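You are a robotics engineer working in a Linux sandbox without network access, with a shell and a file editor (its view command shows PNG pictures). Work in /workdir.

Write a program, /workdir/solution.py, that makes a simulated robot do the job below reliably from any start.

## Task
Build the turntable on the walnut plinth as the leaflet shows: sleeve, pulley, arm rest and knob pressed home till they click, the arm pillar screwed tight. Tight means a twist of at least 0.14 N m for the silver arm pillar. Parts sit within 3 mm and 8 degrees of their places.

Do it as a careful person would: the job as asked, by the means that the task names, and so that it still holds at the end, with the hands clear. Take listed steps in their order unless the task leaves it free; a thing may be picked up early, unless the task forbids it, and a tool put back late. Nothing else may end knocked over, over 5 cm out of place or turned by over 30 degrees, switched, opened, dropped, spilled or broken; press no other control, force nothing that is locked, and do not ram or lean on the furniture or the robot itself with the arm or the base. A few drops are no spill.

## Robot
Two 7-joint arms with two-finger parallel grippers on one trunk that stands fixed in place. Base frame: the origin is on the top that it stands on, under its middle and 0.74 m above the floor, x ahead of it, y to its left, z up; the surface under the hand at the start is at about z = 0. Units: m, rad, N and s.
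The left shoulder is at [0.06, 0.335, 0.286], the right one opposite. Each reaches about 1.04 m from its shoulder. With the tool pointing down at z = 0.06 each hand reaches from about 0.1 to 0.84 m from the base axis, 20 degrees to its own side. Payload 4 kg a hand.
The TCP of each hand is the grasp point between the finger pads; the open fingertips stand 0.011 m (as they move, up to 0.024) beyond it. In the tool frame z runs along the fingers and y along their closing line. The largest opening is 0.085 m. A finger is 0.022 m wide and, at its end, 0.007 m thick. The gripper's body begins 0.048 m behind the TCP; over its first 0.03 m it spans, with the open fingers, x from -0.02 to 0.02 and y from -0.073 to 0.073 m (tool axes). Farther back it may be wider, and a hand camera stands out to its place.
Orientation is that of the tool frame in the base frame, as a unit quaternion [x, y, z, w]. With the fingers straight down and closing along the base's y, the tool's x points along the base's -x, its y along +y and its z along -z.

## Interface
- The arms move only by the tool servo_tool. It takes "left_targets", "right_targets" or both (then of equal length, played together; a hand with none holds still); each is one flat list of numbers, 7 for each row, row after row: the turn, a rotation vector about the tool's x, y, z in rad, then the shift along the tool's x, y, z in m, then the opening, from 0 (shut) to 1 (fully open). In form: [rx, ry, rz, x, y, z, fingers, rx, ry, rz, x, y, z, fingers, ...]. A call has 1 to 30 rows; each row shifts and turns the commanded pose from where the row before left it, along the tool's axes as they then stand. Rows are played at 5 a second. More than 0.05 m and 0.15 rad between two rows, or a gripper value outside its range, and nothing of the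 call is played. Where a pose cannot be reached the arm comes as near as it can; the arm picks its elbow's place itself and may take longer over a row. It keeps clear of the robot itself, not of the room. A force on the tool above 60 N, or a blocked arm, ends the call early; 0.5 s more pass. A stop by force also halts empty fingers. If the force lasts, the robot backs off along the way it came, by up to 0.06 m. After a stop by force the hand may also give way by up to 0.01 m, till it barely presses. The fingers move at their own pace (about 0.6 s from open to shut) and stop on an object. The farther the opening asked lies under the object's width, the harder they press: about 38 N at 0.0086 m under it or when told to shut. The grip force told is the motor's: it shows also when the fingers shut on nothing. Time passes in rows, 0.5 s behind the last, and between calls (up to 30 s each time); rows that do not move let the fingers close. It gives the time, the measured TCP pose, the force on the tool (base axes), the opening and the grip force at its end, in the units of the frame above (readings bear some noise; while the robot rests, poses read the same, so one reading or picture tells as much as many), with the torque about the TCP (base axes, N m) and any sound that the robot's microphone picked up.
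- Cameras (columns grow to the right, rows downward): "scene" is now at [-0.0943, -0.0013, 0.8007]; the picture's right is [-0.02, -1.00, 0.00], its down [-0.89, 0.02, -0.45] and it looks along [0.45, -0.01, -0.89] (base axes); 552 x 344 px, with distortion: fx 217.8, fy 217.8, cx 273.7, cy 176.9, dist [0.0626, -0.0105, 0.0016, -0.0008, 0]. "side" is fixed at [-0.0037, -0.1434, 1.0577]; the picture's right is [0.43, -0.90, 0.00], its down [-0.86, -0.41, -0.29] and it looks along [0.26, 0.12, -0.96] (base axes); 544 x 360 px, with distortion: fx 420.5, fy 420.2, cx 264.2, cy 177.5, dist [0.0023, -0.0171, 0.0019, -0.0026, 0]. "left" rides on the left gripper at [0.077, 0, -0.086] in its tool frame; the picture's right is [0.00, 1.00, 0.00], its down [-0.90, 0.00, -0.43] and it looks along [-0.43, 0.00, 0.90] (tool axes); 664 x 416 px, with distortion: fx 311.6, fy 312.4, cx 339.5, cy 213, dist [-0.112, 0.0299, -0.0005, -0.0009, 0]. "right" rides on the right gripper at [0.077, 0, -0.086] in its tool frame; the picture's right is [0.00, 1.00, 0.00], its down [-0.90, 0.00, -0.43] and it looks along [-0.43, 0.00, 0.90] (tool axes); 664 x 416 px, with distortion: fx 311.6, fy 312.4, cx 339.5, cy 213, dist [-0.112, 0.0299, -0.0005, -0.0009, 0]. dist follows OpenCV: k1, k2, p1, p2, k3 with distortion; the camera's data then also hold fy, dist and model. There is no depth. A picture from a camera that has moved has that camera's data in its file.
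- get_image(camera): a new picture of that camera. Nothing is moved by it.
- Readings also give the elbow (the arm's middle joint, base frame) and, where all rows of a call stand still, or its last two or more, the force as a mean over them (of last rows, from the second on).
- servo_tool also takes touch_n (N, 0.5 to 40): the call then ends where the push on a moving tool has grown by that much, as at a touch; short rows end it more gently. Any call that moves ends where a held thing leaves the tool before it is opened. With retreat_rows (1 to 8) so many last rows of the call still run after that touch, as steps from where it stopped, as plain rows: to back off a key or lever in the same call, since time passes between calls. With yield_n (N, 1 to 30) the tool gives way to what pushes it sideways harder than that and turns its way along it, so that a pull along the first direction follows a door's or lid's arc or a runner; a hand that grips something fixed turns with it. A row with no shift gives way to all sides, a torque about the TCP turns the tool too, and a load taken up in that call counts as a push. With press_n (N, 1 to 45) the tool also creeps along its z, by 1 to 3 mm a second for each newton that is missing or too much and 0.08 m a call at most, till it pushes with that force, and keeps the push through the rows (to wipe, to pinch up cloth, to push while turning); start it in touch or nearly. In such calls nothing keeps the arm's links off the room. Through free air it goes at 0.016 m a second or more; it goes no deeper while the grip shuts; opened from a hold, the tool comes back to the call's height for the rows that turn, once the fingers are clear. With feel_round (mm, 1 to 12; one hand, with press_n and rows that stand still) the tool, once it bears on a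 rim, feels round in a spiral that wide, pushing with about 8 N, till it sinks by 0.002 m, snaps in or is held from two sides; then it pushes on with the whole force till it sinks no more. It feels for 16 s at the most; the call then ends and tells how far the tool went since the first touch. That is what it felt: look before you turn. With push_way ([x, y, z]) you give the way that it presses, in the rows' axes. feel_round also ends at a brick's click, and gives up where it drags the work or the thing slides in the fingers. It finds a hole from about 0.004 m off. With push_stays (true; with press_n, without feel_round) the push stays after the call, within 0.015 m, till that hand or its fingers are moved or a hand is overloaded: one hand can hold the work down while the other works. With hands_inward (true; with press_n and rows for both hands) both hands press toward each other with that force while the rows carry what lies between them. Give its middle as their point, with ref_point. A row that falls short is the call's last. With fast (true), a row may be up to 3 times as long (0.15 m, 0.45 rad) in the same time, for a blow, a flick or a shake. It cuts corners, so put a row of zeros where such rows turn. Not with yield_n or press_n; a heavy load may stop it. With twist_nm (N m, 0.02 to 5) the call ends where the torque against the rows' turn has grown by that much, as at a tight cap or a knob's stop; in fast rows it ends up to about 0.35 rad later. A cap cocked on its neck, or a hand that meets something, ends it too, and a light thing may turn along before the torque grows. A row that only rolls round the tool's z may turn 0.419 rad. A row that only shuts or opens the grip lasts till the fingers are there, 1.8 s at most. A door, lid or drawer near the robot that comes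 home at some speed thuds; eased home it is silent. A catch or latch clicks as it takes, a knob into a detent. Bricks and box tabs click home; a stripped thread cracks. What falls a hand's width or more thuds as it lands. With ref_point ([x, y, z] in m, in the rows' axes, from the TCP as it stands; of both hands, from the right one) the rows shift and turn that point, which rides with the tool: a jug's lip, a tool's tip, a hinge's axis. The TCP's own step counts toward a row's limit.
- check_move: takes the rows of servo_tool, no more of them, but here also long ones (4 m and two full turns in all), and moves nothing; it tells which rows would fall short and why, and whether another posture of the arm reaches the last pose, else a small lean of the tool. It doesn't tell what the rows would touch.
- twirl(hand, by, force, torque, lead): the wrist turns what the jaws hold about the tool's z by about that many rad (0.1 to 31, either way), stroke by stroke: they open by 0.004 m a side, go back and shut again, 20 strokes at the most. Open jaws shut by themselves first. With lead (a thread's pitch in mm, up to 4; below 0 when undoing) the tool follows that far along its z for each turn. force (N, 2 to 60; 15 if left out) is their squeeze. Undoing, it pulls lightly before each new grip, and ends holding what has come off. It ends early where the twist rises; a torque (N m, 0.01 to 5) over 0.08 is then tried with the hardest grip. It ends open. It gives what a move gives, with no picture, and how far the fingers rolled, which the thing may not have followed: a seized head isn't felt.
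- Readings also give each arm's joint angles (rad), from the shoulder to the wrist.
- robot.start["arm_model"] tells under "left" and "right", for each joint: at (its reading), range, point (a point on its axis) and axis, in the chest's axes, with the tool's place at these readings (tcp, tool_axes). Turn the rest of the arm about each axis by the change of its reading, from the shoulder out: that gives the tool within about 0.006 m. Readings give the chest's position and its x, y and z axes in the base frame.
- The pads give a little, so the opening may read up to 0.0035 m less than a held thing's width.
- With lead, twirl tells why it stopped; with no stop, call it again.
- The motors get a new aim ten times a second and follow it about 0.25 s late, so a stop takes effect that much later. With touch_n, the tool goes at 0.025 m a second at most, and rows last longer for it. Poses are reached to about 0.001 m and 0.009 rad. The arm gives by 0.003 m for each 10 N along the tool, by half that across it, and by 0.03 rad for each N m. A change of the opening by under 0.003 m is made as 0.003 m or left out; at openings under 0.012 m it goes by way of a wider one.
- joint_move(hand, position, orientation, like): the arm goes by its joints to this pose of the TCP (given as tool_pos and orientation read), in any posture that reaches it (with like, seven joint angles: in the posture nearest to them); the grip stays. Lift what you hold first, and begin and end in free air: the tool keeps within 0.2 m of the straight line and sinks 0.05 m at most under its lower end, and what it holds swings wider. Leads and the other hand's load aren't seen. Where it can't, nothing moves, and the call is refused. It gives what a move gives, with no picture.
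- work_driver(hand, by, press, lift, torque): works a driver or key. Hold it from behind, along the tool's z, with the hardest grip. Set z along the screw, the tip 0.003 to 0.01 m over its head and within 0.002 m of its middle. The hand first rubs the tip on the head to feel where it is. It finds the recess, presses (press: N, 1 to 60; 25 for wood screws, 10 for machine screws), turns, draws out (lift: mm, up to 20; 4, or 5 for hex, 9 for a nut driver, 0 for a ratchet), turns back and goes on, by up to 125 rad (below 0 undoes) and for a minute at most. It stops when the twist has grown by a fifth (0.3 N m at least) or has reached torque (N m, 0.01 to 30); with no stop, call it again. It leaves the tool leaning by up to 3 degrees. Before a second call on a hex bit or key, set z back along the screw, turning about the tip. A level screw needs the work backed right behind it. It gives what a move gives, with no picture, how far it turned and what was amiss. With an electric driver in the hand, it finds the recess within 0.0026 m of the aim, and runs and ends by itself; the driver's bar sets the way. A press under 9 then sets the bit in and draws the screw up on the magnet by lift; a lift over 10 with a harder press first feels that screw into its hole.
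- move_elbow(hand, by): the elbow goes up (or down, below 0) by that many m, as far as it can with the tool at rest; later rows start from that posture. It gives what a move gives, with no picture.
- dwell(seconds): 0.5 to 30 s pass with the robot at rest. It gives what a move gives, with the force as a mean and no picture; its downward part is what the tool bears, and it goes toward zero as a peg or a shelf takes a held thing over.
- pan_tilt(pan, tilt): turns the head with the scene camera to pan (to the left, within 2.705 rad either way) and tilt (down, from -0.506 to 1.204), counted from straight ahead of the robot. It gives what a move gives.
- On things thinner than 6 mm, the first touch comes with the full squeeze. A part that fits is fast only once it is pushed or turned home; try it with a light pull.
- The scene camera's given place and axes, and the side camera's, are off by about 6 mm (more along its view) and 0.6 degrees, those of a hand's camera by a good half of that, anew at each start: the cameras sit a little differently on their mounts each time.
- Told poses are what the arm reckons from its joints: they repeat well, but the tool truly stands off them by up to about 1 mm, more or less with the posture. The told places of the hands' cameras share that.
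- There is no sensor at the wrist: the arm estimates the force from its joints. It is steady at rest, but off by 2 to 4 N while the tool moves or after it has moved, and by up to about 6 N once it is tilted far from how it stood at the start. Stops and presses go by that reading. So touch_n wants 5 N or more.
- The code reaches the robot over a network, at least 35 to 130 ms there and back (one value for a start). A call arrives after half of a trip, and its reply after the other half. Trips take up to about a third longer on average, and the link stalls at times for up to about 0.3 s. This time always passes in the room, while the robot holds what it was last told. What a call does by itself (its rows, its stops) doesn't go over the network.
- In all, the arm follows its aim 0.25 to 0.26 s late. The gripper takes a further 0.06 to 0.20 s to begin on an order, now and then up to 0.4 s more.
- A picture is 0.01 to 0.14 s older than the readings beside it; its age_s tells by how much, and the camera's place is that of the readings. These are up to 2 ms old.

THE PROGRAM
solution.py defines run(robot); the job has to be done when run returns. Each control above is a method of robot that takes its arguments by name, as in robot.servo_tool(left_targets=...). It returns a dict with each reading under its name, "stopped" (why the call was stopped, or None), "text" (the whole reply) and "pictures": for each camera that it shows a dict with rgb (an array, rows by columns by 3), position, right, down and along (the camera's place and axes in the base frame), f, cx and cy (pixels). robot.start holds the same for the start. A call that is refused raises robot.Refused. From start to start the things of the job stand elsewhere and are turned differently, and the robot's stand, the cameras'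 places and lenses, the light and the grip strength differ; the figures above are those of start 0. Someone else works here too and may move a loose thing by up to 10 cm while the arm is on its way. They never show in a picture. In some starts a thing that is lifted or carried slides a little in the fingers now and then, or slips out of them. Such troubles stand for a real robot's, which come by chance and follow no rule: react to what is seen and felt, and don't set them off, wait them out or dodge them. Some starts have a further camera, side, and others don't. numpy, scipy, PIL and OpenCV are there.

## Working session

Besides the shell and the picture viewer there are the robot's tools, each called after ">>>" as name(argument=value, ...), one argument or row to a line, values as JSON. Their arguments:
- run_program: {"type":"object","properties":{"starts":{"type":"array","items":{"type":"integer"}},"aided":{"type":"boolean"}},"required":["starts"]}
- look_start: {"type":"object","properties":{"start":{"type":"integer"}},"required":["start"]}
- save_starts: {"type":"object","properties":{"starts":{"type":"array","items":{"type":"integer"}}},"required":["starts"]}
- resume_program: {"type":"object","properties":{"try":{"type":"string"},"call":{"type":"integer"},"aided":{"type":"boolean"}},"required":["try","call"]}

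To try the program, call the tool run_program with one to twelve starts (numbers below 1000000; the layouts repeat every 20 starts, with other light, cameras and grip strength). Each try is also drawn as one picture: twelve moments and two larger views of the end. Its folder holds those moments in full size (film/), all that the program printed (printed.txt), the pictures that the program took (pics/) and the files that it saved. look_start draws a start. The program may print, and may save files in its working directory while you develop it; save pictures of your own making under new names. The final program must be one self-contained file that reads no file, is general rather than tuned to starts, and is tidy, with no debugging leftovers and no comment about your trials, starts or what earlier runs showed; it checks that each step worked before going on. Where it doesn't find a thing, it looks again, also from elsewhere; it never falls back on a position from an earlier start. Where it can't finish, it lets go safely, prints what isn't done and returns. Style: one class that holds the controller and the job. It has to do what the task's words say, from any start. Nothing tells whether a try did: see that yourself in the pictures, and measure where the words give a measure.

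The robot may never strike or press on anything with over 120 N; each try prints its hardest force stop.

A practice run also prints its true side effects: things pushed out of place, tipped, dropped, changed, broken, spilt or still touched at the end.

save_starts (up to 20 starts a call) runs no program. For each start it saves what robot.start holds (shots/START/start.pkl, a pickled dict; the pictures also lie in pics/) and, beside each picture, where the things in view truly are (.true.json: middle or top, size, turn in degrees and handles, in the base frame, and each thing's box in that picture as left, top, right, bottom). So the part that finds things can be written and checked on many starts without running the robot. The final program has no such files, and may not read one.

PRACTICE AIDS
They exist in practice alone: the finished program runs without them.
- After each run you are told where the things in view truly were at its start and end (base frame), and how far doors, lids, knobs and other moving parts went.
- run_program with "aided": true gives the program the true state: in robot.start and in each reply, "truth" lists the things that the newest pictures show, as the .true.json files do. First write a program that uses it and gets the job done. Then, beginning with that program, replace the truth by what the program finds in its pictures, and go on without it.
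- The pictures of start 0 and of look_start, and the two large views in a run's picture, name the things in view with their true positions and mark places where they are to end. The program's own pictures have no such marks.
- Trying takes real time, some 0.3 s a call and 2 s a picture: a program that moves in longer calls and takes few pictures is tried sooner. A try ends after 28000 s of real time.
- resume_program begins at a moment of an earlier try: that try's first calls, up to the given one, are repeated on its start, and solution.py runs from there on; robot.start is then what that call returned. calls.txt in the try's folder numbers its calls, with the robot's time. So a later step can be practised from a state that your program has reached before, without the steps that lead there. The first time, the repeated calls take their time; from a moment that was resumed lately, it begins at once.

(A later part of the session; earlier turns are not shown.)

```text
truly, at the start (base frame, m): walnut plinth middle [0.347, -0.27, 0.042], turned -90.0 degrees; rubber idler wheel middle [0.191, -0.731, 0.006], turned -131.0 degrees; brass counterweight middle [0.344, -0.526, 0.015], turned -148.0 degrees; yellow singles adapter middle [0.029, -0.555, 0.005], turned 97.0 degrees; black record weight middle [0.442, -0.653, 0.023], turned 88.0 degrees; cream drive hub middle [0.466, -0.545, 0.038], turned -33.0 degrees; spoked platter middle [0.335, 0.03, 0.022], turned -90.0 degrees; tonearm middle [0.349, -0.465, 0.033], turned -90.0 degrees; brass bearing sleeve middle [0.131, -0.237, 0.014], turned -177.0 degrees; brass motor pulley middle [0.51, -0.566, 0.008], turned 32.0 degrees; black arm rest middle [0.232, -0.584, 0.017], turned -89.0 degrees; teal speed knob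 middle [0.051, -0.435, 0.009], turned -65.0 degrees; silver arm pillar middle [0.3, -0.59, 0.033], turned -90.0 degrees; yellow t-shirt middle [0.384, -0.8, 0.035], its own corners (two of the hem, then the upper outer ends) [[0.303, -0.795, 0.002], [0.379, -0.777, 0.001], [0.4, -0.898, 0.001], [0.323, -0.727, 0.003]], the middle of its top edge [0.476, -0.853, 0.002], 17% lying open; turntable leaflet middle [0.599, -0.287, 0.133], turned -87.0 degrees; filament printer power switch middle [0.802, 0.002, 0.105], slid to 0.0 (shut 0.0, open 0.014)
truly, at the end (base frame, m): walnut plinth middle [0.347, -0.27, 0.042], turned -90.0 degrees; rubber idler wheel middle [0.382, -0.207, 0.068], turned -40.0 degrees; brass counterweight middle [0.434, -0.381, 0.098], turned -119.0 degrees; yellow singles adapter middle [0.356, -0.243, 0.095], turned -143.0 degrees; black record weight middle [0.356, -0.243, 0.114], turned 158.0 degrees; cream drive hub middle [0.356, -0.243, 0.077], turned 45.0 degrees; spoked platter middle [0.356, -0.244, 0.085], turned -90.0 degrees; tonearm middle [0.349, -0.382, 0.097], turned -90.0 degrees; brass bearing sleeve middle [0.355, -0.243, 0.049], turned -102.0 degrees; brass motor pulley middle [0.398, -0.186, 0.062], turned -11.0 degrees; black arm rest middle [0.317, -0.382, 0.07], turned 86.0 degrees; teal speed knob middle [0.267, -0.15, 0.06], turned 70.0 degrees; silver arm pillar middle [0.405, -0.382, 0.075], turned -45.0 degrees; green shorts middle [0.364, 0.264, 0.033], its own corners (two of the hem, then the upper outer ends) [[0.354, 0.218, 0.001], [0.484, 0.227, 0.001], [0.483, 0.332, 0.006], [0.334, 0.357, 0.002]], the middle of its top edge [0.44, 0.284, 0.001], 18% lying open
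truly, parts that move: filament printer power switch slides from 0 (shut) to 14 (open) mm: 0 at the start, 0 to 0 on the way, 0 at the end; filament dryer power switch slides from 0 (shut) to 14 (open) mm: 0 at the start, 0 to 0 on the way, 0 at the end; filament printer bed slides from 0 (shut) to 130 (open) mm: 0 at the start, 0 to 0 on the way, 0 at the end
Setback: the right hand finds no way with the pulley.
Setback: the sleeve slipped out of the fingers.
The turntable is built.

start 57: the program ran to its end; ended at 1112 s after 561 calls; force stops 0; side effects: none; picture: runs/024_start57/film.png
truly, at the start (base frame, m): walnut plinth middle [0.347, 0.03, 0.042], turned -90.0 degrees; rubber idler wheel middle [0.394, -0.351, 0.015], turned 10.0 degrees; brass counterweight middle [0.124, -0.128, 0.006], turned 92.0 degrees; yellow singles adapter middle [0.496, -0.384, 0.005], turned 96.0 degrees; black record weight middle [0.117, -0.415, 0.014], turned -89.0 degrees; cream drive hub middle [0.501, -0.281, 0.037], turned 119.0 degrees; spoked platter middle [0.335, 0.33, 0.022], turned -90.0 degrees; tonearm middle [0.349, -0.165, 0.033], turned -90.0 degrees; brass bearing sleeve middle [0.181, -0.211, 0.014], turned 85.0 degrees; brass motor pulley middle [0.4, -0.405, 0.012], turned 9.0 degrees; black arm rest middle [0.361, -0.292, 0.017], turned -50.0 degrees; teal speed knob middle [0.208, -0.154, 0.018], turned 149.0 degrees; silver arm pillar middle [0.3, -0.29, 0.033], turned -90.0 degrees; turntable leaflet middle [0.607, 0.02, 0.133], turned -87.0 degrees; yellow t-shirt middle [0.384, -0.5, 0.035], its own corners (two of the hem, then the upper outer ends) [[0.303, -0.495, 0.002], [0.379, -0.477, 0.001], [0.4, -0.598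, 0.001], [0.323, -0.427, 0.003]], the middle of its top edge [0.476, -0.553, 0.002], 17% lying open; turntable project board middle [0.335, 0.03, 0.017], turned -90.0 degrees
truly, at the end (base frame, m): walnut plinth middle [0.347, 0.03, 0.042], turned -90.0 degrees; rubber idler wheel middle [0.382, 0.093, 0.068], turned 70.0 degrees; brass counterweight middle [0.434, -0.083, 0.098], turned 122.0 degrees; yellow singles adapter middle [0.355, 0.057, 0.095], turned 146.0 degrees; black record weight middle [0.356, 0.057, 0.114], turned -21.0 degrees; cream drive hub middle [0.356, 0.057, 0.077], turned 164.0 degrees; spoked platter middle [0.356, 0.057, 0.085], turned -90.0 degrees; tonearm middle [0.349, -0.082, 0.097], turned -91.0 degrees; brass bearing sleeve middle [0.355, 0.057, 0.049], turned 114.0 degrees; brass motor pulley middle [0.398, 0.114, 0.062], turned 9.0 degrees; black arm rest middle [0.317, -0.082, 0.07], turned -90.0 degrees; teal speed knob middle [0.267, 0.15, 0.06], turned -179.0 degrees; silver arm pillar middle [0.405, -0.082, 0.075], turned -75.0 degrees; green shorts middle [0.364, 0.564, 0.033], its own corners (two of the hem, then the upper outer ends) [[0.354, 0.518, 0.001], [0.484, 0.527, 0.001], [0.483, 0.632, 0.006], [0.334, 0.657, 0.002]], the middle of its top edge [0.44, 0.584, 0.001], 18% lying open; yellow t-shirt middle [0.384, -0.5, 0.035], its own corners (two of the hem, then the upper outer ends) [[0.303, -0.495, 0.002], [0.379, -0.477, 0.001], [0.4, -0.598, 0.001], [0.323, -0.427, 0.003]], the middle of its top edge [0.476, -0.553, 0.002], 17% lying open
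truly, parts that move: filament printer start key slides from 0 (shut) to 3 (open) mm: -0 at the start, -0 to -0 on the way, -0 at the end; filament printer bed slides from 0 (shut) to 130 (open) mm: 0 at the start, 0 to 0 on the way, 0 at the end; filament printer power switch slides from 0 (shut) to 14 (open) mm: 0 at the start, 0 to 0 on the way, 0 at the end
Setback: the weight slipped out of the fingers.
The turntable is built.

start 58: the program did not end by itself; ended at 92 s after 73 calls; force stops 0; side effects: none; picture: runs/024_start58/film.png
truly, at the start (base frame, m): walnut plinth middle [0.347, 0.13, 0.042], turned -90.0 degrees; rubber idler wheel middle [0.192, -0.352, 0.006], turned -77.0 degrees; brass counterweight middle [0.204, 0.006, 0.015], turned -26.0 degrees; yellow singles adapter middle [0.471, -0.095, 0.014], turned 58.0 degrees; black record weight middle [0.291, -0.274, 0.023], turned 161.0 degrees; cream drive hub middle [0.503, -0.211, 0.037], turned -173.0 degrees; spoked platter middle [0.335, 0.43, 0.022], turned -90.0 degrees; tonearm middle [0.349, -0.065, 0.033], turned -90.0 degrees; brass bearing sleeve middle [0.17, -0.048, 0.014], turned 83.0 degrees; brass motor pulley middle [0.386, -0.212, 0.017], turned 1.0 degrees; black arm rest middle [0.158, -0.257, 0.008], turned 12.0 degrees; teal speed knob middle [0.106, -0.082, 0.009], turned 144.0 degrees; silver arm pillar middle [0.3, -0.19, 0.033], turned -90.0 degrees; turntable leaflet middle [0.616, 0.114, 0.133], turned -90.0 degrees; turntable project board middle [0.335, 0.13, 0.017], turned -90.0 degrees; yellow t-shirt middle [0.384, -0.4, 0.035], its own corners (two of the hem, then the upper outer ends) [[0.303, -0.395, 0.002], [0.379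, -0.377, 0.001], [0.4, -0.498, 0.001], [0.323, -0.327, 0.003]], the middle of its top edge [0.476, -0.453, 0.002], 17% lying open
truly, at the end (base frame, m): walnut plinth middle [0.347, 0.13, 0.042], turned -90.0 degrees; rubber idler wheel middle [0.192, -0.352, 0.006], turned -77.0 degrees; brass counterweight middle [0.204, 0.006, 0.015], turned -26.0 degrees; yellow singles adapter middle [0.471, -0.095, 0.014], turned 58.0 degrees; black record weight middle [0.291, -0.274, 0.023], turned 161.0 degrees; cream drive hub middle [0.503, -0.211, 0.037], turned -173.0 degrees; spoked platter middle [0.335, 0.43, 0.022], turned -90.0 degrees; tonearm middle [0.349, -0.065, 0.033], turned -90.0 degrees; brass bearing sleeve middle [0.17, -0.048, 0.014], turned 83.0 degrees; brass motor pulley middle [0.386, -0.212, 0.017], turned 1.0 degrees; black arm rest middle [0.158, -0.257, 0.008], turned 12.0 degrees; teal speed knob middle [0.106, -0.082, 0.009], turned 144.0 degrees; silver arm pillar middle [0.3, -0.19, 0.033], turned -90.0 degrees; yellow t-shirt middle [0.384, -0.4, 0.035], its own corners (two of the hem, then the upper outer ends) [[0.303, -0.395, 0.002], [0.379, -0.377, 0.001], [0.4, -0.498, 0.001], [0.323, -0.327, 0.003]], the middle of its top edge [0.476, -0.453, 0.002], 17% lying open; green shorts middle [0.364, 0.664, 0.033], its own corners (two of the hem, then the upper outer ends) [[0.354, 0.618, 0.001], [0.484, 0.627, 0.001], [0.483, 0.732, 0.006], [0.334, 0.757, 0.002]], the middle of its top edge [0.44, 0.684, 0.001], 18% lying open
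truly, parts that move: filament printer bed slides from 0 (shut) to 130 (open) mm: 0 at the start, 0 to 0 on the way, 0 at the end; filament printer power switch slides from 0 (shut) to 14 (open) mm: 0 at the start, 0 to 0 on the way, 0 at the end; filament printer start key slides from 0 (shut) to 3 (open) mm: -0 at the start, -0 to -0 on the way, -0 at the end

start 59: the program did not end by itself; ended at 111 s after 83 calls; force stops 0; side effects: none; picture: runs/024_start59/film.png
truly, at the start (base frame, m): walnut plinth middle [0.347, 0.13, 0.042], turned -90.0 degrees; rubber idler wheel middle [0.489, -0.26, 0.011], turned 114.0 degrees; brass counterweight middle [0.095, -0.044, 0.006], turned 84.0 degrees; yellow singles adapter middle [0.348, -0.273, 0.014], turned -18.0 degrees; black record weight middle [0.085, -0.237, 0.014], turned 141.0 degrees; cream drive hub middle [0.523, -0.137, 0.023], turned -142.0 degrees; spoked platter middle [0.335, 0.43, 0.022], turned -90.0 degrees; tonearm middle [0.349, -0.065, 0.033], turned -90.0 degrees; brass bearing sleeve middle [0.205, -0.071, 0.023], turned 165.0 degrees; brass motor pulley middle [0.489, -0.012, 0.008], turned 47.0 degrees; black arm rest middle [0.238, -0.311, 0.01], turned -23.0 degrees; teal speed knob middle [0.21, 0.018, 0.018], turned -178.0 degrees; silver arm pillar middle [0.3, -0.19, 0.033], turned -90.0 degrees; turntable leaflet middle [0.61, 0.13, 0.133], turned -90.0 degrees; yellow t-shirt middle [0.384, -0.4, 0.035], its own corners (two of the hem, then the upper outer ends) [[0.303, -0.395, 0.002], [0.379, -0.377, 0.001], [0.4, -0.498, 0.001], [0.323, -0.327, 0.003]], the middle of its top edge [0.476, -0.453, 0.002], 17% lying open; turntable project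 board middle [0.335, 0.13, 0.017], turned -90.0 degrees
truly, at the end (base frame, m): walnut plinth middle [0.347, 0.13, 0.042], turned -90.0 degrees; rubber idler wheel middle [0.489, -0.26, 0.011], turned 114.0 degrees; brass counterweight middle [0.095, -0.044, 0.006], turned 84.0 degrees; yellow singles adapter middle [0.348, -0.273, 0.014], turned -18.0 degrees; black record weight middle [0.085, -0.237, 0.014], turned 141.0 degrees; cream drive hub middle [0.523, -0.137, 0.023], turned -142.0 degrees; spoked platter middle [0.335, 0.43, 0.022], turned -90.0 degrees; tonearm middle [0.349, -0.065, 0.033], turned -90.0 degrees; brass bearing sleeve middle [0.205, -0.071, 0.023], turned 165.0 degrees; brass motor pulley middle [0.489, -0.012, 0.008], turned 47.0 degrees; black arm rest middle [0.238, -0.311, 0.01], turned -23.0 degrees; teal speed knob middle [0.21, 0.018, 0.018], turned -178.0 degrees; silver arm pillar middle [0.3, -0.19, 0.033], turned -90.0 degrees; yellow t-shirt middle [0.384, -0.4, 0.035], its own corners (two of the hem, then the upper outer ends) [[0.303, -0.395, 0.002], [0.379, -0.377, 0.001], [0.4, -0.498, 0.001], [0.323, -0.327, 0.003]], the middle of its top edge [0.476, -0.453, 0.002], 17% lying open; turntable project board middle [0.335, 0.13, 0.017], turned -90.0 degrees; turntable leaflet middle [0.61, 0.13, 0.133], turned -90.0 degrees
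truly, parts that move: filament printer bed slides from 0 (shut) to 130 (open) mm: 0 at the start, 0 to 0 on the way, 0 at the end; filament printer power switch slides from 0 (shut) to 14 (open) mm: 0 at the start, 0 to 0 on the way, 0 at the end

start 71: the program ran to its end; ended at 1502 s after 746 calls; force stops 0; side effects: none; picture: runs/024_start71/film.png
truly, at the start (base frame, m): walnut plinth middle [0.297, -0.02, 0.042], turned -90.0 degrees; brass counterweight middle [0.32, -0.275, 0.015], turned -90.0 degrees; yellow singles adapter middle [0.408, -0.217, 0.014], turned -168.0 degrees; black record weight middle [0.186, -0.366, 0.023], turned 32.0 degrees; cream drive hub middle [0.473, -0.294, 0.037], turned 117.0 degrees; spoked platter middle [0.285, 0.28, 0.022], turned -90.0 degrees; tonearm middle [0.299, -0.215, 0.033], turned -90.0 degrees; brass bearing sleeve middle [0.107, -0.245, 0.014], turned 42.0 degrees; brass motor pulley middle [0.451, -0.141, 0.008], turned -10.0 degrees; black arm rest middle [0.412, -0.404, 0.017], turned -20.0 degrees; teal speed knob middle [0.276, -0.29, 0.018], turned -80.0 degrees; silver arm pillar middle [0.25, -0.34, 0.033], turned -90.0 degrees; turntable leaflet middle [0.56, -0.007, 0.133], turned -92.0 degrees; yellow t-shirt middle [0.334, -0.55, 0.035], its own corners (two of the hem, then the upper outer ends) [[0.253, -0.545, 0.002], [0.329, -0.527, 0.001], [0.35, -0.648, 0.001], [0.273, -0.477, 0.003]], the middle of its top edge [0.426, -0.603, 0.002], 17% lying open; turntable project board middle [0.285, -0.02, 0.017], turned -90.0 degrees; ten millimeter bolt middle [0.763, -0.001, 0.088], turned 70.0 degrees
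truly, at the end (base frame, m): walnut plinth middle [0.297, -0.02, 0.042], turned -90.0 degrees; rubber idler wheel middle [0.332, 0.043, 0.068], turned -159.0 degrees; brass counterweight middle [0.384, -0.132, 0.098], turned -75.0 degrees; yellow singles adapter middle [0.305, 0.007, 0.095], turned -167.0 degrees; black record weight middle [0.305, 0.007, 0.114], turned 63.0 degrees; cream drive hub middle [0.305, 0.007, 0.077], turned -21.0 degrees; spoked platter middle [0.305, 0.007, 0.085], turned -90.0 degrees; tonearm middle [0.299, -0.132, 0.097], turned -90.0 degrees; brass bearing sleeve middle [0.305, 0.007, 0.049], turned 70.0 degrees; brass motor pulley middle [0.348, 0.064, 0.062], turned -156.0 degrees; black arm rest middle [0.267, -0.132, 0.07], turned -89.0 degrees; teal speed knob middle [0.217, 0.1, 0.06], turned -151.0 degrees; silver arm pillar middle [0.355, -0.132, 0.075], turned -75.0 degrees; green shorts middle [0.314, 0.514, 0.033], its own corners (two of the hem, then the upper outer ends) [[0.304, 0.468, 0.001], [0.434, 0.477, 0.001], [0.433, 0.582, 0.006], [0.284, 0.607, 0.002]], the middle of its top edge [0.39, 0.534, 0.001], 18% lying open; yellow t-shirt middle [0.334, -0.55, 0.035], its own corners (two of the hem, then the upper outer ends) [[0.253, -0.545, 0.002], [0.329, -0.527, 0.001], [0.35, -0.648, 0.001], [0.273, -0.477, 0.003]], the middle of its top edge [0.426, -0.603, 0.002], 17% lying open
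truly, parts that move: filament dryer power switch slides from 0 (shut) to 14 (open) mm: 0 at the start, 0 to 0 on the way, 0 at the end; filament printer start key slides from 0 (shut) to 3 (open) mm: -0 at the start, -0 to -0 on the way, -0 at the end; filament printer bed slides from 0 (shut) to 130 (open) mm: 0 at the start, 0 to 0 on the way, 0 at the end; filament printer power switch slides from 0 (shut) to 14 (open) mm: 0 at the start, 0 to 0 on the way, 0 at the end; filament printer print head slides from 0 (shut) to 200 (open) mm: 0 at the start, 0 to 0 on the way, 0 at the end
Setback: the pulley slipped out of the fingers.
Setback: the tonearm slipped out of the fingers.
The turntable is built.
```

```bash
cd /workdir && for s in 50 52 53 54 58 59; do echo == $s; ls runs/024_start$s; tail -3 runs/024_start$s/log.txt; tail -3 runs/024_start$s/printed.txt; tail -2 runs/024_start$s/calls.txt | cut -c1-200; ls -l --time-style=full-iso runs/024_start$s/log.txt; done; dmesg 2>/dev/null | tail; free -m; cat /sys/fs/cgroup/memory.events /sys/fs/cgroup/memory.max /sys/fs/cgroup/memory.peak 2>/dev/null
```

```text
== 50
calls.txt
film
film.png
log.txt
pics
printed.txt
solution.py
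[81 115s v24] finds adapter 24 1.77/0
[81 115s v24] finds knob 24 0.87/1 0.45/719 0.36/18
[81 115s v24] finds hub 24 1.29/0
80 114.8 s servo_tool
81 114.9 s get_image
-rw-r--r-- 1 agent agent 180 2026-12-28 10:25:08.280854853 +0000 runs/024_start50/log.txt
== 52
calls.txt
film
film.png
log.txt
pics
printed.txt
solution.py
[89 129s v26] survey left 9
[89 129s v26] finds adapter 26 1.21/1
[89 129s v26] finds knob 26 1.19/0
88 128.9 s servo_tool
89 129.7 s get_image
-rw-r--r-- 1 agent agent 240 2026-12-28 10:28:06.349820802 +0000 runs/024_start52/log.txt
== 53
calls.txt
film
film.png
log.txt
pics
printed.txt
solution.py
[89 129s v26] survey left 9
[89 129s v26] finds adapter 26 1.66/0
[89 129s v26] finds knob 26 1.06/1
88 129.0 s servo_tool
89 129.4 s get_image
-rw-r--r-- 1 agent agent 243 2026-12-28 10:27:47.904861586 +0000 runs/024_start53/log.txt
== 54
calls.txt
film
film.png
log.txt
pics
printed.txt
solution.py
[81 165s v24] finds idler 24 1.74/1
[81 165s v24] finds platter 24 1.34/4
[81 165s v24] finds weight 24 0.98/0 0.11/205 0.00/423
80 164.6 s servo_tool
81 164.9 s get_image
-rw-r--r-- 1 agent agent 292 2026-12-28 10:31:51.472871859 +0000 runs/024_start54/log.txt
== 58
calls.txt
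film
film.png
log.txt
pics
printed.txt
solution.py
[44 51s v13] survey right 9
72 92.0 s get_image
73 92.2 s check_move
-rw-r--r-- 1 agent agent 28 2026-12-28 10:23:25.484758772 +0000 runs/024_start58/log.txt
== 59
calls.txt
film
film.png
log.txt
pics
printed.txt
solution.py
[45 55s v13] survey right 9
82 105.8 s check_move
83 110.5 s servo_tool
-rw-r--r-- 1 agent agent 28 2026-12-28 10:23:28.432653270 +0000 runs/024_start59/log.txt
               total        used        free      shared  buff/cache   available
Mem:            3984         359        3394          13         458        3624
Swap:              0           0           0
```

```bash
cd /workdir && cat src/e_find.py
```

```text
    # ------------------------------------------------------------ telling how a small part lies

    def ground(self, points):
        """The height of the table, the board or the plinth under each point."""
        x, y = np.abs(carry(inverse(self.board), points) - BOARD.solids[0].pose[:3, 3]).T[:2]
        u, v = np.abs(carry(inverse(self.plinth), points)).T[:2]
        board, deck = BOARD.solids[0].half - MM, DECK.solids[0].half - MM
        return np.select([(u < deck[0]) & (v < deck[1]), (x < board[0]) & (y < board[1])], [PLINTH_TOP, BOARD_TOP]).T * MM

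    def window(self, view, material, centre, cell, half):
        """A view's edges and material round a point, square on to the line of sight, in cells of that size."""
        camera = self.camera(view)
        far = np.linalg.norm(centre - camera[:3, 3])
        sight = swing(EZ, (centre - camera[:3, 3]) / far)
        fine = int(np.clip(np.ceil(cell * view.lens.fx / far), 1, 5))
        size = (2 * half + 1) * fine
        grid = (np.mgrid[:size, :size][::-1].transpose(1, 2, 0) - (size - 1) / 2) * cell / fine
        pixels = project(view.lens, carry(inverse(camera), centre + grid @ sight[:, :2].T))
        field = edge_field(sample(view.image, pixels))
        # Shading and shadows make broad slopes: only what stands out from its surroundings is an edge.
        layers = np.dstack([1.8 * (field - cv2.GaussianBlur(field, (0, 0), 3)), sample(view.materials[material], pixels) - 0.45])
        layers = cv2.GaussianBlur((layers * in_picture(view.lens, pixels)[..., None]).astype(np.float32), (0, 0), 0.6 * fine)
        return cv2.resize(layers, (2 * half + 1,) * 2, interpolation=cv2.INTER_AREA), sight, far

    def guesses(self, name, centre, views, radius, axes, cell, count):
        """The likeliest poses of a small part, with one of these axes and its middle within that radius of a point."""
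        part = PARTS[name]
        slack, half = int(np.ceil(radius / cell)), int(1.25 * part.radius / cell) + 1
        shifts = np.mgrid[-slack:slack + 1, -slack:slack + 1, -slack:slack + 1].reshape(3, -1).T
        shifts = shifts[np.linalg.norm(shifts, axis=1) <= slack + 0.5]
        score = np.zeros((len(axes), len(shifts)), np.float32)
        for view in views:
            layers, sight, far = self.window(view, part.material, centre, cell, half + slack)
            windows = np.ascontiguousarray(sliding_window_view(layers, (2 * slack + 1,) * 2, (0, 1)))
            columns, rows = (np.clip(np.round(shifts @ sight[:, :2]).astype(int), -slack, slack) + slack).T
            for k, axis in enumerate(axes @ sight):
                edges, area = aspect(name, 3 * round(np.degrees(np.arccos(np.clip(-axis[2], -1, 1))) / 3))
                rotation = facing(axis, -EZ)
                points, along = np.vstack([edges[:, :3], area]) @ rotation.T, edges[:, 3:] @ rotation[:2].T
                u, v = np.clip(np.round(points[:, :2] * far / (far + points[:, 2:]) / cell).astype(int) + half, 0, 2 * half).T
                length = np.hypot(*along.T)
                weights = np.zeros((len(points), 3), np.float32)
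                weights[:len(edges), :2] = -doubled(along) / (length[:, None] + 1e-6) / np.sqrt(length.sum())
                weights[len(edges):, 2] = 0.2 / np.sqrt(len(area))
                score[k] += np.tensordot(weights, windows[v, u], 2)[rows, columns] / len(views)
        depth = np.min([(z * MM - part.middle[2]) * axes[:, 2] - diameter * MM / 2 * np.hypot(*axes.T[:2])
                        for diameter, *ends in part.sections for z in ends], 0)
        ground = self.ground(centre + part.radius * np.array([0 * EZ, EX, -EX, EY, -EY]))
        bottom = centre[2] + shifts[:, 2] * cell + depth[:, None]
        score -= 2 * ramp(ground.min() - bottom, cell, 3 * cell) + 0.5 * ramp(bottom - ground.max(), 2 * cell, 4 * cell)
        poses = []
        while len(poses) < count:
            k, at = np.unravel_index(score.argmax(), score.shape)
            rotation = swing(EZ, axes[k])
            poses.append(frame(rotation, centre + shifts[at] * cell - rotation @ part.middle))
            score[np.ix_(axes @ axes[k] > np.cos(4.5 * cell / part.radius),
                         np.linalg.norm(shifts - shifts[at], axis=1) < 3.2)] = -np.inf
        return poses

    def edge_match(self, thing, pose, views, screens=()):
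        """How well the pictures bear out each visible edge point of a thing, from 0 to 1."""
        matches = [np.zeros(0)]
        for view in views:
            camera = self.camera(view)
            edges = self.seen_edges(view, camera, thing, pose, screens)
            if len(edges):
                pixels, normals = edge_pixels(view.lens, inverse(camera) @ pose, edges)
                offset, contrast = find_edges(view.image, pixels, normals, 2)
                agreement = (sample(view.field, pixels) * doubled(normals)).sum(-1)
                matches.append(np.maximum(agreement, 0) * np.exp(-(offset / 0.9) ** 2) * (contrast > 0))
        return np.concatenate(matches)

    def likeness(self, name, pose, views, screens=()):
        """How much the pictures look like the part in this pose: about 1 for a clear match, 0 for none."""
        part, matches = PARTS[name], self.edge_match(PARTS[name], pose, views, screens)
        if name not in SMALL_PARTS:
            return float((matches.mean() - 0.15) / 0.4) if len(matches) >= 40 else 0.0
        middle, shares = carry(pose, part.middle), [np.zeros(0)]
        for view in views:
            camera = self.camera(view)
            toward = unit(camera[:3, 3] - middle)
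            area = aspect(name, 3 * round(np.degrees(angle_between(toward, pose[:3, 2])) / 3))[1]
            area = middle + area @ facing(pose[:3, 2], toward).T
            pixels = project(view.lens, carry(inverse(camera), area))
            seen = in_picture(view.lens, pixels) & ~hidden(screens, area + 0.5 * part.radius * toward, camera[:3, 3])
            shares.append(sample(view.materials[part.material], pixels[seen]))
        shares = np.concatenate(shares)
        if len(matches) < 20 or len(shares) < 20:
            return 0.0
        return float((matches.mean() - 0.15) / 0.4 * (0.3 + 0.7 * ramp(shares.mean(), 0.1, 0.7)))

    def supported(self, name, pose):
        """Whether a small part could rest in this pose, with its middle over what it touches."""
        points, middle = carry(pose, skin(name)), carry(pose, PARTS[name].middle)
        near = [s for s in self.obstacles([name]) if distance([s], middle) < PARTS[name].radius + 0.003]
        touching = points[(distance(near, points) < 0.0015) | (distance(self.clutter, points) < 0.015)]
        reach = (touching - middle) @ np.array([heading(k * np.pi / 6) for k in range(12)]).T
        return len(touching) > 0 and reach.max(0).min() > -0.003

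    def credit(self, name, pose, views, screens=()):
        """A small part's likeness, less what speaks against a pose that is sunk in the ground or floats over it."""
        points = carry(pose, PARTS[name].edges[:, :3])
        sunk = (self.ground(points) - points[:, 2]).max()
        return (self.likeness(name, pose, views, screens) * (1 if self.supported(name, pose) else 0.75)
                - 0.6 * ramp(sunk, 0.002, 0.009) - 0.2 * ramp(-sunk, 0.003, 0.009))

    def freedoms(self, name, pose, shift, tip):
        """A part's freedoms, as steps of its pose: shifts, tips about its middle and, if it tells, its spin."""
        part = PARTS[name]
        turns = pose[:3, :3] * (tip, tip, 2 * tip * part.keyed)
        return np.block([[shift * np.eye(3), np.cross(pose[:3, :3] @ part.middle, turns.T).T], [np.zeros((3, 3)), turns]])

    def fit_pose(self, name, pose, views, screens, spread):
        """Fit a small part's pose from a rough one, and its spin about its axis if that tells."""
        part = PARTS[name]
        pose = self.refine(part, pose, views, spread, (4, 3, 2, 2), screens)[0]
        if part.keyed:
            pose = max((pose @ frame(turn(k * np.pi / 10 * EZ)) for k in range(10)),
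                       key=lambda p: (self.edge_match(part, p, views, screens) - 0.2).sum())
            pose = self.refine(part, pose, views, spread, (3, 2, 2), screens)[0]
        return pose

    def settle(self, name, pose, views, screens=()):
        """A small part's pose, fitted freely, and its credit."""
        pose = self.fit_pose(name, pose, views, screens, self.freedoms(name, pose, 0.002, 0.1))
        return pose, self.credit(name, pose, views, screens)

    def lay_flat(self, name, pose, views, screens=()):
        """The nearest pose in which a small part rests on a flat top, fitted, and its credit, which counts for more."""
        part = PARTS[name]
        tilt = angle_between(pose[:3, 2], EZ)
        tilts = np.r_[part.tilts, np.pi - part.tilts] if part.reversible else part.tilts
        resting = tilts[np.abs(tilts - tilt).argmin()]
        rotation = turn((resting - tilt) * unit(np.cross(EZ, pose[:3, 2]) + 1e-9 * EX)) @ pose[:3, :3]
        flat = frame(rotation, carry(pose, part.middle) - rotation @ part.middle)
        points = carry(flat, skin(name))
        gap = (self.ground(points) - points[:, 2]).max()
        if abs(resting - tilt) > 0.35 or abs(gap) > 0.007:
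            return pose, -1.0
        spread = np.diag([0.002, 0.002, 0, 0, 0, 0.1 * (0 < resting < np.pi)])
        spread[:3, 5] = np.cross(rotation @ part.middle, spread[3:, 5])
        spread[3:, 2] = 0.2 * part.keyed * flat[:3, 2]
        flat = self.fit_pose(name, shifted(flat, gap * EZ), views, screens, spread)
        # A part that is all but flat on the ground has nothing else to rest on.
        least = self.credit(name, pose, views, screens) + 0.01 if abs(resting - tilt) < 0.08 and abs(gap) < 0.0022 else -1
        return flat, max(1.2 * self.credit(name, flat, views, screens), least)

    def bore_shows(self, name, pose, views, screens):
        """How much darker the middle of a part's foot is than that of its top, as far as the views show these."""
        diameter, low, high = PARTS[name].sections[0]
        signs = []
        for view, (z, side) in product(views, ((low, -1), (high, 1))):
            inner, outer = (carry(pose, ring(d, z, count=12)[:, :3]) for d in (2.5, 0.6 * diameter))
            slant = side * pose[:3, 2] @ unit(self.camera(view)[:3, 3] - inner[0])
            (inner, _), (outer, seen) = (self.shows(view, points, screens) for points in (inner, outer))
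            if slant > 0.4 and seen.all():
                inner, outer = (np.median(sample(view.image, pixels).sum(-1)) + 10 for pixels in (inner, outer))
                signs.append(-side * slant * np.clip(1 - inner / outer - 0.13, -0.13, 0.2))
        return sum(signs)

    def recognise(self, name, centre, views, radius, screens=()):
        """The best pose of a small part near a point, and its likeness."""
        part = PARTS[name]
        axes = directions(220)
        poses = self.guesses(name, centre, views, radius, axes[axes[:, 2] > (-0.05 if part.reversible else -2)],
                             part.radius / 13, 4)
        if part.radius > 0.025:
            axes = directions(2400)
            axes = axes[np.abs(axes @ np.array([pose[:3, 2] for pose in poses[:2]]).T).max(1) > 0.955]
            poses += self.guesses(name, carry(poses[0], part.middle), views, 0.01, axes, 0.0012, 8)
        fits = sorted((self.settle(name, pose, views, screens) for pose in poses), key=lambda fit: -fit[1])[:2]
        if not part.reversible:
            flip = frame(turn(np.pi * EX), 2 * part.middle)
            fits += [self.settle(name, pose @ flip, views, screens) for pose, _ in fits]
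        pose, credit = max(fits + [self.lay_flat(name, pose, views, screens) for pose, _ in fits], key=lambda fit: fit[1])
        return self.right_way_up(name, pose, views, screens), credit

    def right_way_up(self, name, pose, views, screens):
        """The knob's ends differ only in the bore: turn its pose over if that shows at its top."""
        if name == "knob" and self.bore_shows(name, pose, views, screens) < 0:
            return pose @ frame(turn(np.pi * EX), 2 * PARTS[name].middle)
        return pose

    def best_of(self, thing, poses, views, screens):
        """Of many poses near one another, the one whose edges the pictures show best."""
        score, middle = np.zeros(len(poses)), poses[len(poses) // 2]
        for view in views:
            to_camera = inverse(self.camera(view))
            edges = self.seen_edges(view, self.camera(view), thing, middle, screens)[::2]
            if len(edges):
                pixels = project(view.lens, carry_all(to_camera @ poses, edges[:, :3]))
                normals = edge_pixels(view.lens, to_camera @ middle, edges)[1]
                score += (sample(cv2.GaussianBlur(view.field, (0, 0), 1), pixels) * doubled(normals)).sum((1, 2))
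        return poses[score.argmax()]

    def recognise_large(self, name, spot, views, screens):
        """The best pose of the platter or the tonearm near a spot, and its likeness."""
        part, shifts, fits = PARTS[name], np.linspace(-0.015, 0.015, 13), []
        middle = np.r_[spot.point[:2], self.ground(spot.point) + part.middle[2]]
        for turned in (spot.turn, turn(np.pi * EZ) @ spot.turn)[:1 + (name == "tonearm")]:
            turns = [turn(yaw * EZ) @ turned for yaw in (np.linspace(-0.12, 0.12, 7) if name == "tonearm" else [0])]
            poses = np.array([frame(rotation, middle + (x, y, z) - rotation @ part.middle)
                              for rotation, z, x, y in product(turns, np.linspace(0, 0.012, 3), shifts, shifts)])
            pose = self.best_of(part, poses, views, screens)
            if name == "platter":
                pose = max((pose @ frame(turn(spin * EZ)) for spin in np.arange(0, 2 * np.pi / 3, 0.05)),
                           key=lambda p: (self.edge_match(part, p, views, screens) - 0.2).sum())
            pose = self.refine(part, pose, views, self.freedoms(name, pose, 0.002, 0.02), (4, 3, 2, 2), screens)[0]
            fits.append((pose, self.likeness(name, pose, views, screens)))
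        return max(fits, key=lambda fit: fit[1])

    # ------------------------------------------------------------ finding the parts

    def screens(self, without=()):
        """What may hide a part."""
        solids = MAST + self.column("left") + self.column("right") + placed(PLINTH.solids, self.plinth)
        solids += placed(LEAFLET.solids, self.leaflet) + placed(BOARD.solids[1:4], self.board)
        for name, pose in self.where.items():
            if name not in without:
                solids += placed(PARTS[name].solids if name != "platter" else [cylinder(180, 0, 9)], pose)
        return solids

    def shows(self, view, points, screens, border=6):
        """The pixels of the points in a view, and whether it shows them."""
        camera = self.camera(view)
        local = carry(inverse(camera), points)
        pixels = project(view.lens, local)
        seen = in_picture(view.lens, pixels, border) & (local[:, 2] > 0.05) & (np.linalg.norm(local, axis=1) < 0.55)
        seen[seen] = ~hidden(placed(finger_solids(view.opening), view.tool) + screens, points[seen], camera[:3, 3], 0.001)
        return pixels, seen

    def best_views(self, views, point, screens, most=4):
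        """The few views that show a point from nearest by and from the most different sides."""
        around = point + 0.012 * np.array([EX, -EX, EY, -EY]) + 0.008 * EZ
        views = [view for view in views if self.shows(view, around, screens)[1].sum() >= 3]
        rays, chosen = np.array([self.camera(view)[:3, 3] - point for view in views]), []
        while len(chosen) < min(most, len(views)):
            cost = np.linalg.norm(rays, axis=1) + 0.1 * sum(np.exp(12 * (unit(rays) @ unit(rays[k]) - 1)) for k in chosen)
            cost[chosen] = np.inf
            chosen.append(int(cost.argmin()))
        return [views[k] for k in chosen]

    def feet(self):
        """A grid of points on the table and what stands on it."""
        xs, ys = np.arange(-0.40, 0.37, GRID), np.arange(-0.67, 0.67, GRID)
        feet = carry(self.board, np.stack(np.meshgrid(xs, ys, 0, indexing="ij"), -1).reshape(-1, 3))
        return np.c_[feet[:, :2], self.ground(feet)].reshape(len(xs), len(ys), 3)

    def chart(self, views):
        """A grid at a few heights over the table, and how much each node looks like each material in the views."""
        feet, heights = self.feet(), np.array([0.006, 0.014, 0.024, 0.036] + [0.046] * ("platter" in self.fitted))
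        shape, feet = (len(heights), *feet.shape[:2]), feet.reshape(-1, 3)
        nodes = feet + np.multiply.outer(heights, EZ)[:, None]
        names, screens = sorted({part.material for part in PARTS.values()} | {"glint"}), self.screens(self.where) + self.clutter
        count, total, squares = np.zeros(len(feet)), *np.zeros((2, len(names), len(heights), len(feet)), np.float32)
        for view in views:
            seen = self.shows(view, feet + 0.012 * EZ, screens)[1]
            pixels = project(view.lens, carry(inverse(self.camera(view)), nodes[:, seen]))
            values = np.array([sample(view.materials[name], pixels) for name in names])
            count[seen] += 1
            total[..., seen] += values
            squares[..., seen] += values ** 2
        mean = total / np.maximum(count, 1)
        sure = (mean - 0.6 * np.sqrt(np.maximum(squares / np.maximum(count, 1) - mean ** 2, 0))) * (count >= 2)
        return nodes.reshape(*shape, 3), dict(zip(names, np.maximum(sure, 0).astype(np.float32).reshape(-1, *shape)))

    def spots(self, name, nodes, chart, count):
        """The places where the chart shows a part's material in the shape of its footprint: point, turn and strength."""
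        part, filters = PARTS[name], footprints(name)
        levels = chart["glint" if name == "pillar" else part.material]
        score = np.array([[cv2.filter2D(level, -1, kernel) for _, kernel in filters] for level in levels])
        score = score.reshape(-1, *levels.shape[1:])
        rows, columns = np.nonzero(score.max(0) > 0.08)
        level, way = np.divmod(score.argmax(0)[rows, columns], len(filters))
        points, strength = nodes[level, rows, columns], score.max(0)[rows, columns]
        if name in SMALL_PARTS:
            gap = distance(self.screens([name]) + placed(LEAFLET_STAND[1:], self.leaflet), points)
            strength *= 0.6 * ramp(gap, 0.001, 0.005) + 0.4 * ramp(gap, 0.008, 0.025)
            strength *= 0.4 + 0.6 * ramp(distance(self.clutter, points), 0.01, 0.025)
        spots = []
        while len(spots) < count and strength.max(initial=0) > 0.08:
            k = strength.argmax()
            spots.append(SimpleNamespace(point=points[k], turn=filters[way[k]][0], strength=strength[k]))
            strength[np.linalg.norm((points - points[k])[:, :2], axis=1) < min(0.6 * part.radius + 0.006, 0.03)] = 0
        return spots

    def try_spot(self, name, spot, views):
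        """A part's best pose at a spot, and the credit that the views give it."""
        part, screens = PARTS[name], self.screens([name])
        if name in SMALL_PARTS:
            views = self.best_views(views, spot.point, screens + self.clutter[2:], 3)
            if len(views) > 1:
                return self.recognise(name, spot.point, views, 0.006 + 0.25 * part.radius, screens)
            return frame(spot.turn, spot.point - spot.turn @ part.middle), 0.0
        points = spot.point + (part.edges[::5, :3] - part.middle) @ spot.turn.T
        views = sorted(views, key=lambda view: -self.shows(view, points, screens)[1].sum()
                       / np.linalg.norm(self.camera(view)[:3, 3] - spot.point))
        return self.recognise_large(name, spot, views[:4], screens)
```

```bash
cd /workdir && cat lg.sh an.sh; ./lg.sh 24 64 platter weight | cut -c1-260 | head -90
```

```text
#!/bin/bash
# lg.sh run start from [to] : log of a step range, compact
f=$(ls -d /workdir/runs/$(printf %03d $1)_start$2)/log.txt
awk -v a="STEP $3" -v b="STEP ${4:-zzz}" 'index($0,a){p=1} index($0,b){p=0} p' $f | sed -E 's/stopped in row [0-9]+ \((left|right) hand\): //; s/ +/ /g; s/\[ /[/g' | cut -c1-${W:-150}
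#!/bin/bash
for d in /workdir/runs/$(printf %03d $1)_start${2:-*}; do echo "-- ${d##*/}"; grep -E "side view|REPORT|short|MOVED|NOTE|GONE|False|LOGERR|Error|feel|servo_tool|search" $d/log.txt | grep -v "heard: snap$\|unwind\|is built" | sed -E 's/ +/ /g; s/\[ /[/g; s/^\[[0-9]+ [0-9]+s /[/; s/row [0-9, ]+ \(/(/' | cut -c1-${W:-110}; done
[388 924s v75] == STEP platter
[394 934s v77] inspect platter 0.62 err[-1. 2.9 4.2] tilt2/0
[399 949s v77] plan platter 6 l5.1/2>-0 [-6.5 0. 18.7] 68
[400 949s v78] there platter False 0.03 err[-0.5 1.6 3.9] tilt2/0
[400 949s v78] REPORT Setback: the platter is no longer where it was.
[407 959s v80] plinth [0.57 -2.8 0. ] plinth [-0.11 0.3 42. ] z[9. 75.] tilt0 yaw-90.0
[407 959s v80] search ['platter']
[423 982s v85] survey left 5
[426 989s v85] survey right 0
[426 989s v85] finds platter 5 1.27/3
[426 989s v85] stock missing []
[433 1006s v87] inspect platter 0.69 err[0.1 2.1 6.6] tilt0/0
[438 1022s v87] plan platter 6 l5.1/0>-0 [-6.5 -0. 18.7] 68
[439 1022s v88] there platter True 0.99 
[444 1029s v88] gripped l [-12.1 300.2 17.8] F [2.6, 0.1, 1.7] w 0.0521 
[448 1034s v89] drift [0.5 -0.1 -0.1] 0.69
[452 1046s v90] side view True
[452 1046s v90] drift [-0.9 2.7 0.6] 0.76
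[455 1059s v90] inhand [-0.5 0.2 2.2] [0.7 -0.4 -1.1] 0.25 err[-0.5 0.2 6.1] tilt1/0
[458 1065s v90] lower43.2/6 l [8.9 27.3 82.7] F [-0.2, -1.1, -3.8] w 0.0521 touch
[459 1066s v90] lower7.8/8 l [8.8 27.1 82.7] F [1.5, -0.8, -3.8] w 0.0521 touch
[460 1068s v90] lower7.8/8 l [8.9 27.3 82.7] F [1.6, 0.0, -2.5] w 0.0521 touch
[461 1069s v90] lower7.8/10 l [8.8 27.2 82.6] F [1.8, 0.3, -3.9] w 0.0521 touch
[462 1071s v90] lower7.7/12 l [9. 27.3 82.7] F [-0.3, 1.7, -3.1] w 0.0521 touch
[467 1076s v91] drift [1.1 -0.3 0.1] 0.66
[467 1076s v91] there platter True 1.61 
[467 1076s v91] verify platter [7.9 27.1 79.8] err[-1. -0.2 3.9] tilt0/0
[467 1076s v91] == DONE platter platter [8.87 27.3 85. ] z[80. 90.] tilt0 yaw-90.0
[467 1076s v91] == STEP tonearm
[473 1086s v93] inspect tonearm 0.71 err[0.7 -0.6 -1.7] tilt0/0
[475 1089s v93] plan tonearm 6 l2.3/0>-0 [-56. -0. 16.2] 40
[476 1089s v94] there tonearm True 0.66 
[479 1094s v94] gripped l [58.4 -194.4 19.8] F [1.4, -0.2, 1.8] w 0.0239 
[483 1098s v95] drift [0. 0.4 0.4] 0.6
[483 1098s v95] inhand [-0.2 -0.7 -0.5] [0.1 -0.3 -0.5] 0.45 err[-0.7 0.3 -0.4] tilt1/0
[487 1105s v95] lower22.3/6 l [57.7 -111.9 84.4] F [1.4, -0.3, 2.1] w 0.0239 touch
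[492 1110s v96] drift [0.6 0.4 0.5] 0.78
[492 1110s v96] there tonearm True 0.86 
[492 1110s v96] verify tonearm [58.2 -111.8 84.4] err[-0.8 -0.6 -0.9] tilt0/0
[492 1110s v96] == DONE tonearm tonearm [3. -111.7 97. ] z[85. 109.] tilt0 yaw-90.0
[492 1110s v96] == STEP counterweight
[498 1121s v98] inspect counterweight 1.35 err[0.3 -0.1 -0.7] tilt36/36
[500 1128s v98] plan counterweight 6 l3.9/6>30 [3. -0. 22.3] 41
[501 1128s v99] there counterweight True 1.32 
[504 1133s v99] gripped l [-153.4 -57.6 7.6] F [0.3, -0.7, 1.9] w 0.0252 
[508 1142s v100] drift [0.3 0.1 1. ] 0.75
[508 1142s v100] inhand [-0.5 -0. -0.2] [0.1 0.1 -0.1] 0.62 err[-0.2 0.4 0.5] tilt1/1
[512 1148s v100] lower25.7/6 l [88. -111.7 92.2] F [0.4, -0.6, 1.4] w 0.0252 touch
[517 1154s v101] drift [-0.1 -0. 1.3] 0.57
[517 1154s v101] there counterweight True 1.11 
[517 1154s v101] verify counterweight [87.2 -112. 91.5] err[-0.7 -0.4 -0.5] tilt0/0
[517 1154s v101] == DONE counterweight counterweight [88. -111.62 98. ] z[92. 104.] tilt0 yaw178.0
[517 1154s v101] == STEP adapter
[523 1163s v103] inspect adapter 1.65 err[-0. -0.4 0. ] tilt0/0
[528 1182s v103] plan adapter 3 r5.2/15>15 [-0.3 0. 22. ] 42
[529 1182s v104] there adapter True 1.36 
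[535 1190s v104] gripped r [264.2 -263.4 0.2] F [-0.6, 0.1, 4.0] w 0.0359 
[539 1196s v105] drift [0.6 3.2 1.6] 0.7
[542 1202s v106] side view True
[542 1202s v106] drift [0.8 0.3 0.5] 0.7
[544 1207s v106] inhand [-0.4 -0.7 -2.7] [0.1 -9.1 -0.1] 0.16 err[-0.7 2.8 -1.2] tilt9/0
[547 1209s v107] drift [0.7 2.7 1.4] 0.65
[550 1214s v108] side view True
[550 1214s v108] drift [0.8 0.5 0.1] 0.65
[552 1220s v108] inhand [1. -0.4 -2.8] [0. 10.3 -0. ] 0.63 err[-0.2 1.9 0.7] tilt10/10
[552 1220s v108] REPORT Setback: the right hand finds no way with the adapter.
[559 1228s v110] plinth [-0.02 1.92 0. ] plinth [-0.09 -1.62 42. ] z[9. 75.] tilt0 yaw-90.0
[559 1228s v110] REPORT Setback: the right hand finds no way with the adapter.
[566 1236s v112] plinth [0.21 0.25 0. ] plinth [-0.29 -1.87 42. ] z[9. 75.] tilt0 yaw-90.0
[566 1236s v112] REPORT Setback: the right hand finds no way with the adapter.
[573 1243s v114] plinth [-0.71 0. 0. ] plinth [0.4 -1.88 42. ] z[9. 75.] tilt0 yaw-90.0
[573 1243s v114] REPORT Setback: the right hand finds no way with the adapter.
[580 1249s v116] plinth [-0.15 0.45 0. ] plinth [0.55 -2.33 42. ] z[9. 75.] tilt0 yaw-90.0
[580 1249s v116] REPORT Setback: the right hand finds no way with the adapter.
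[587 1256s v118] plinth [1.01 -0.52 0. ] plinth [-0.46 -1.81 42. ] z[9. 75.] tilt0 yaw-90.0
[587 1256s v118] REPORT Setback: the right hand finds no way with the adapter.
[594 1262s v120] plinth [-1.03 0.54 0. ] plinth [0.57 -2.35 42. ] z[9. 75.] tilt0 yaw-90.0
[594 1262s v120] REPORT Setback: the right hand finds no way with the adapter.
[601 1269s v122] plinth [0.42 -0.29 0. ] plinth [0.15 -2.05 42. ] z[9. 75.] tilt0 yaw-90.0
[601 1269s v122] REPORT Setback: the right hand finds no way with the adapter.
[601 1269s v122] REPORT Not done: adapter, weight (the right hand finds no way with the adapter).
[601 1269s v122] REPORT the right hand finds no way with the adapter
[601 1269s v122] real 2100
```

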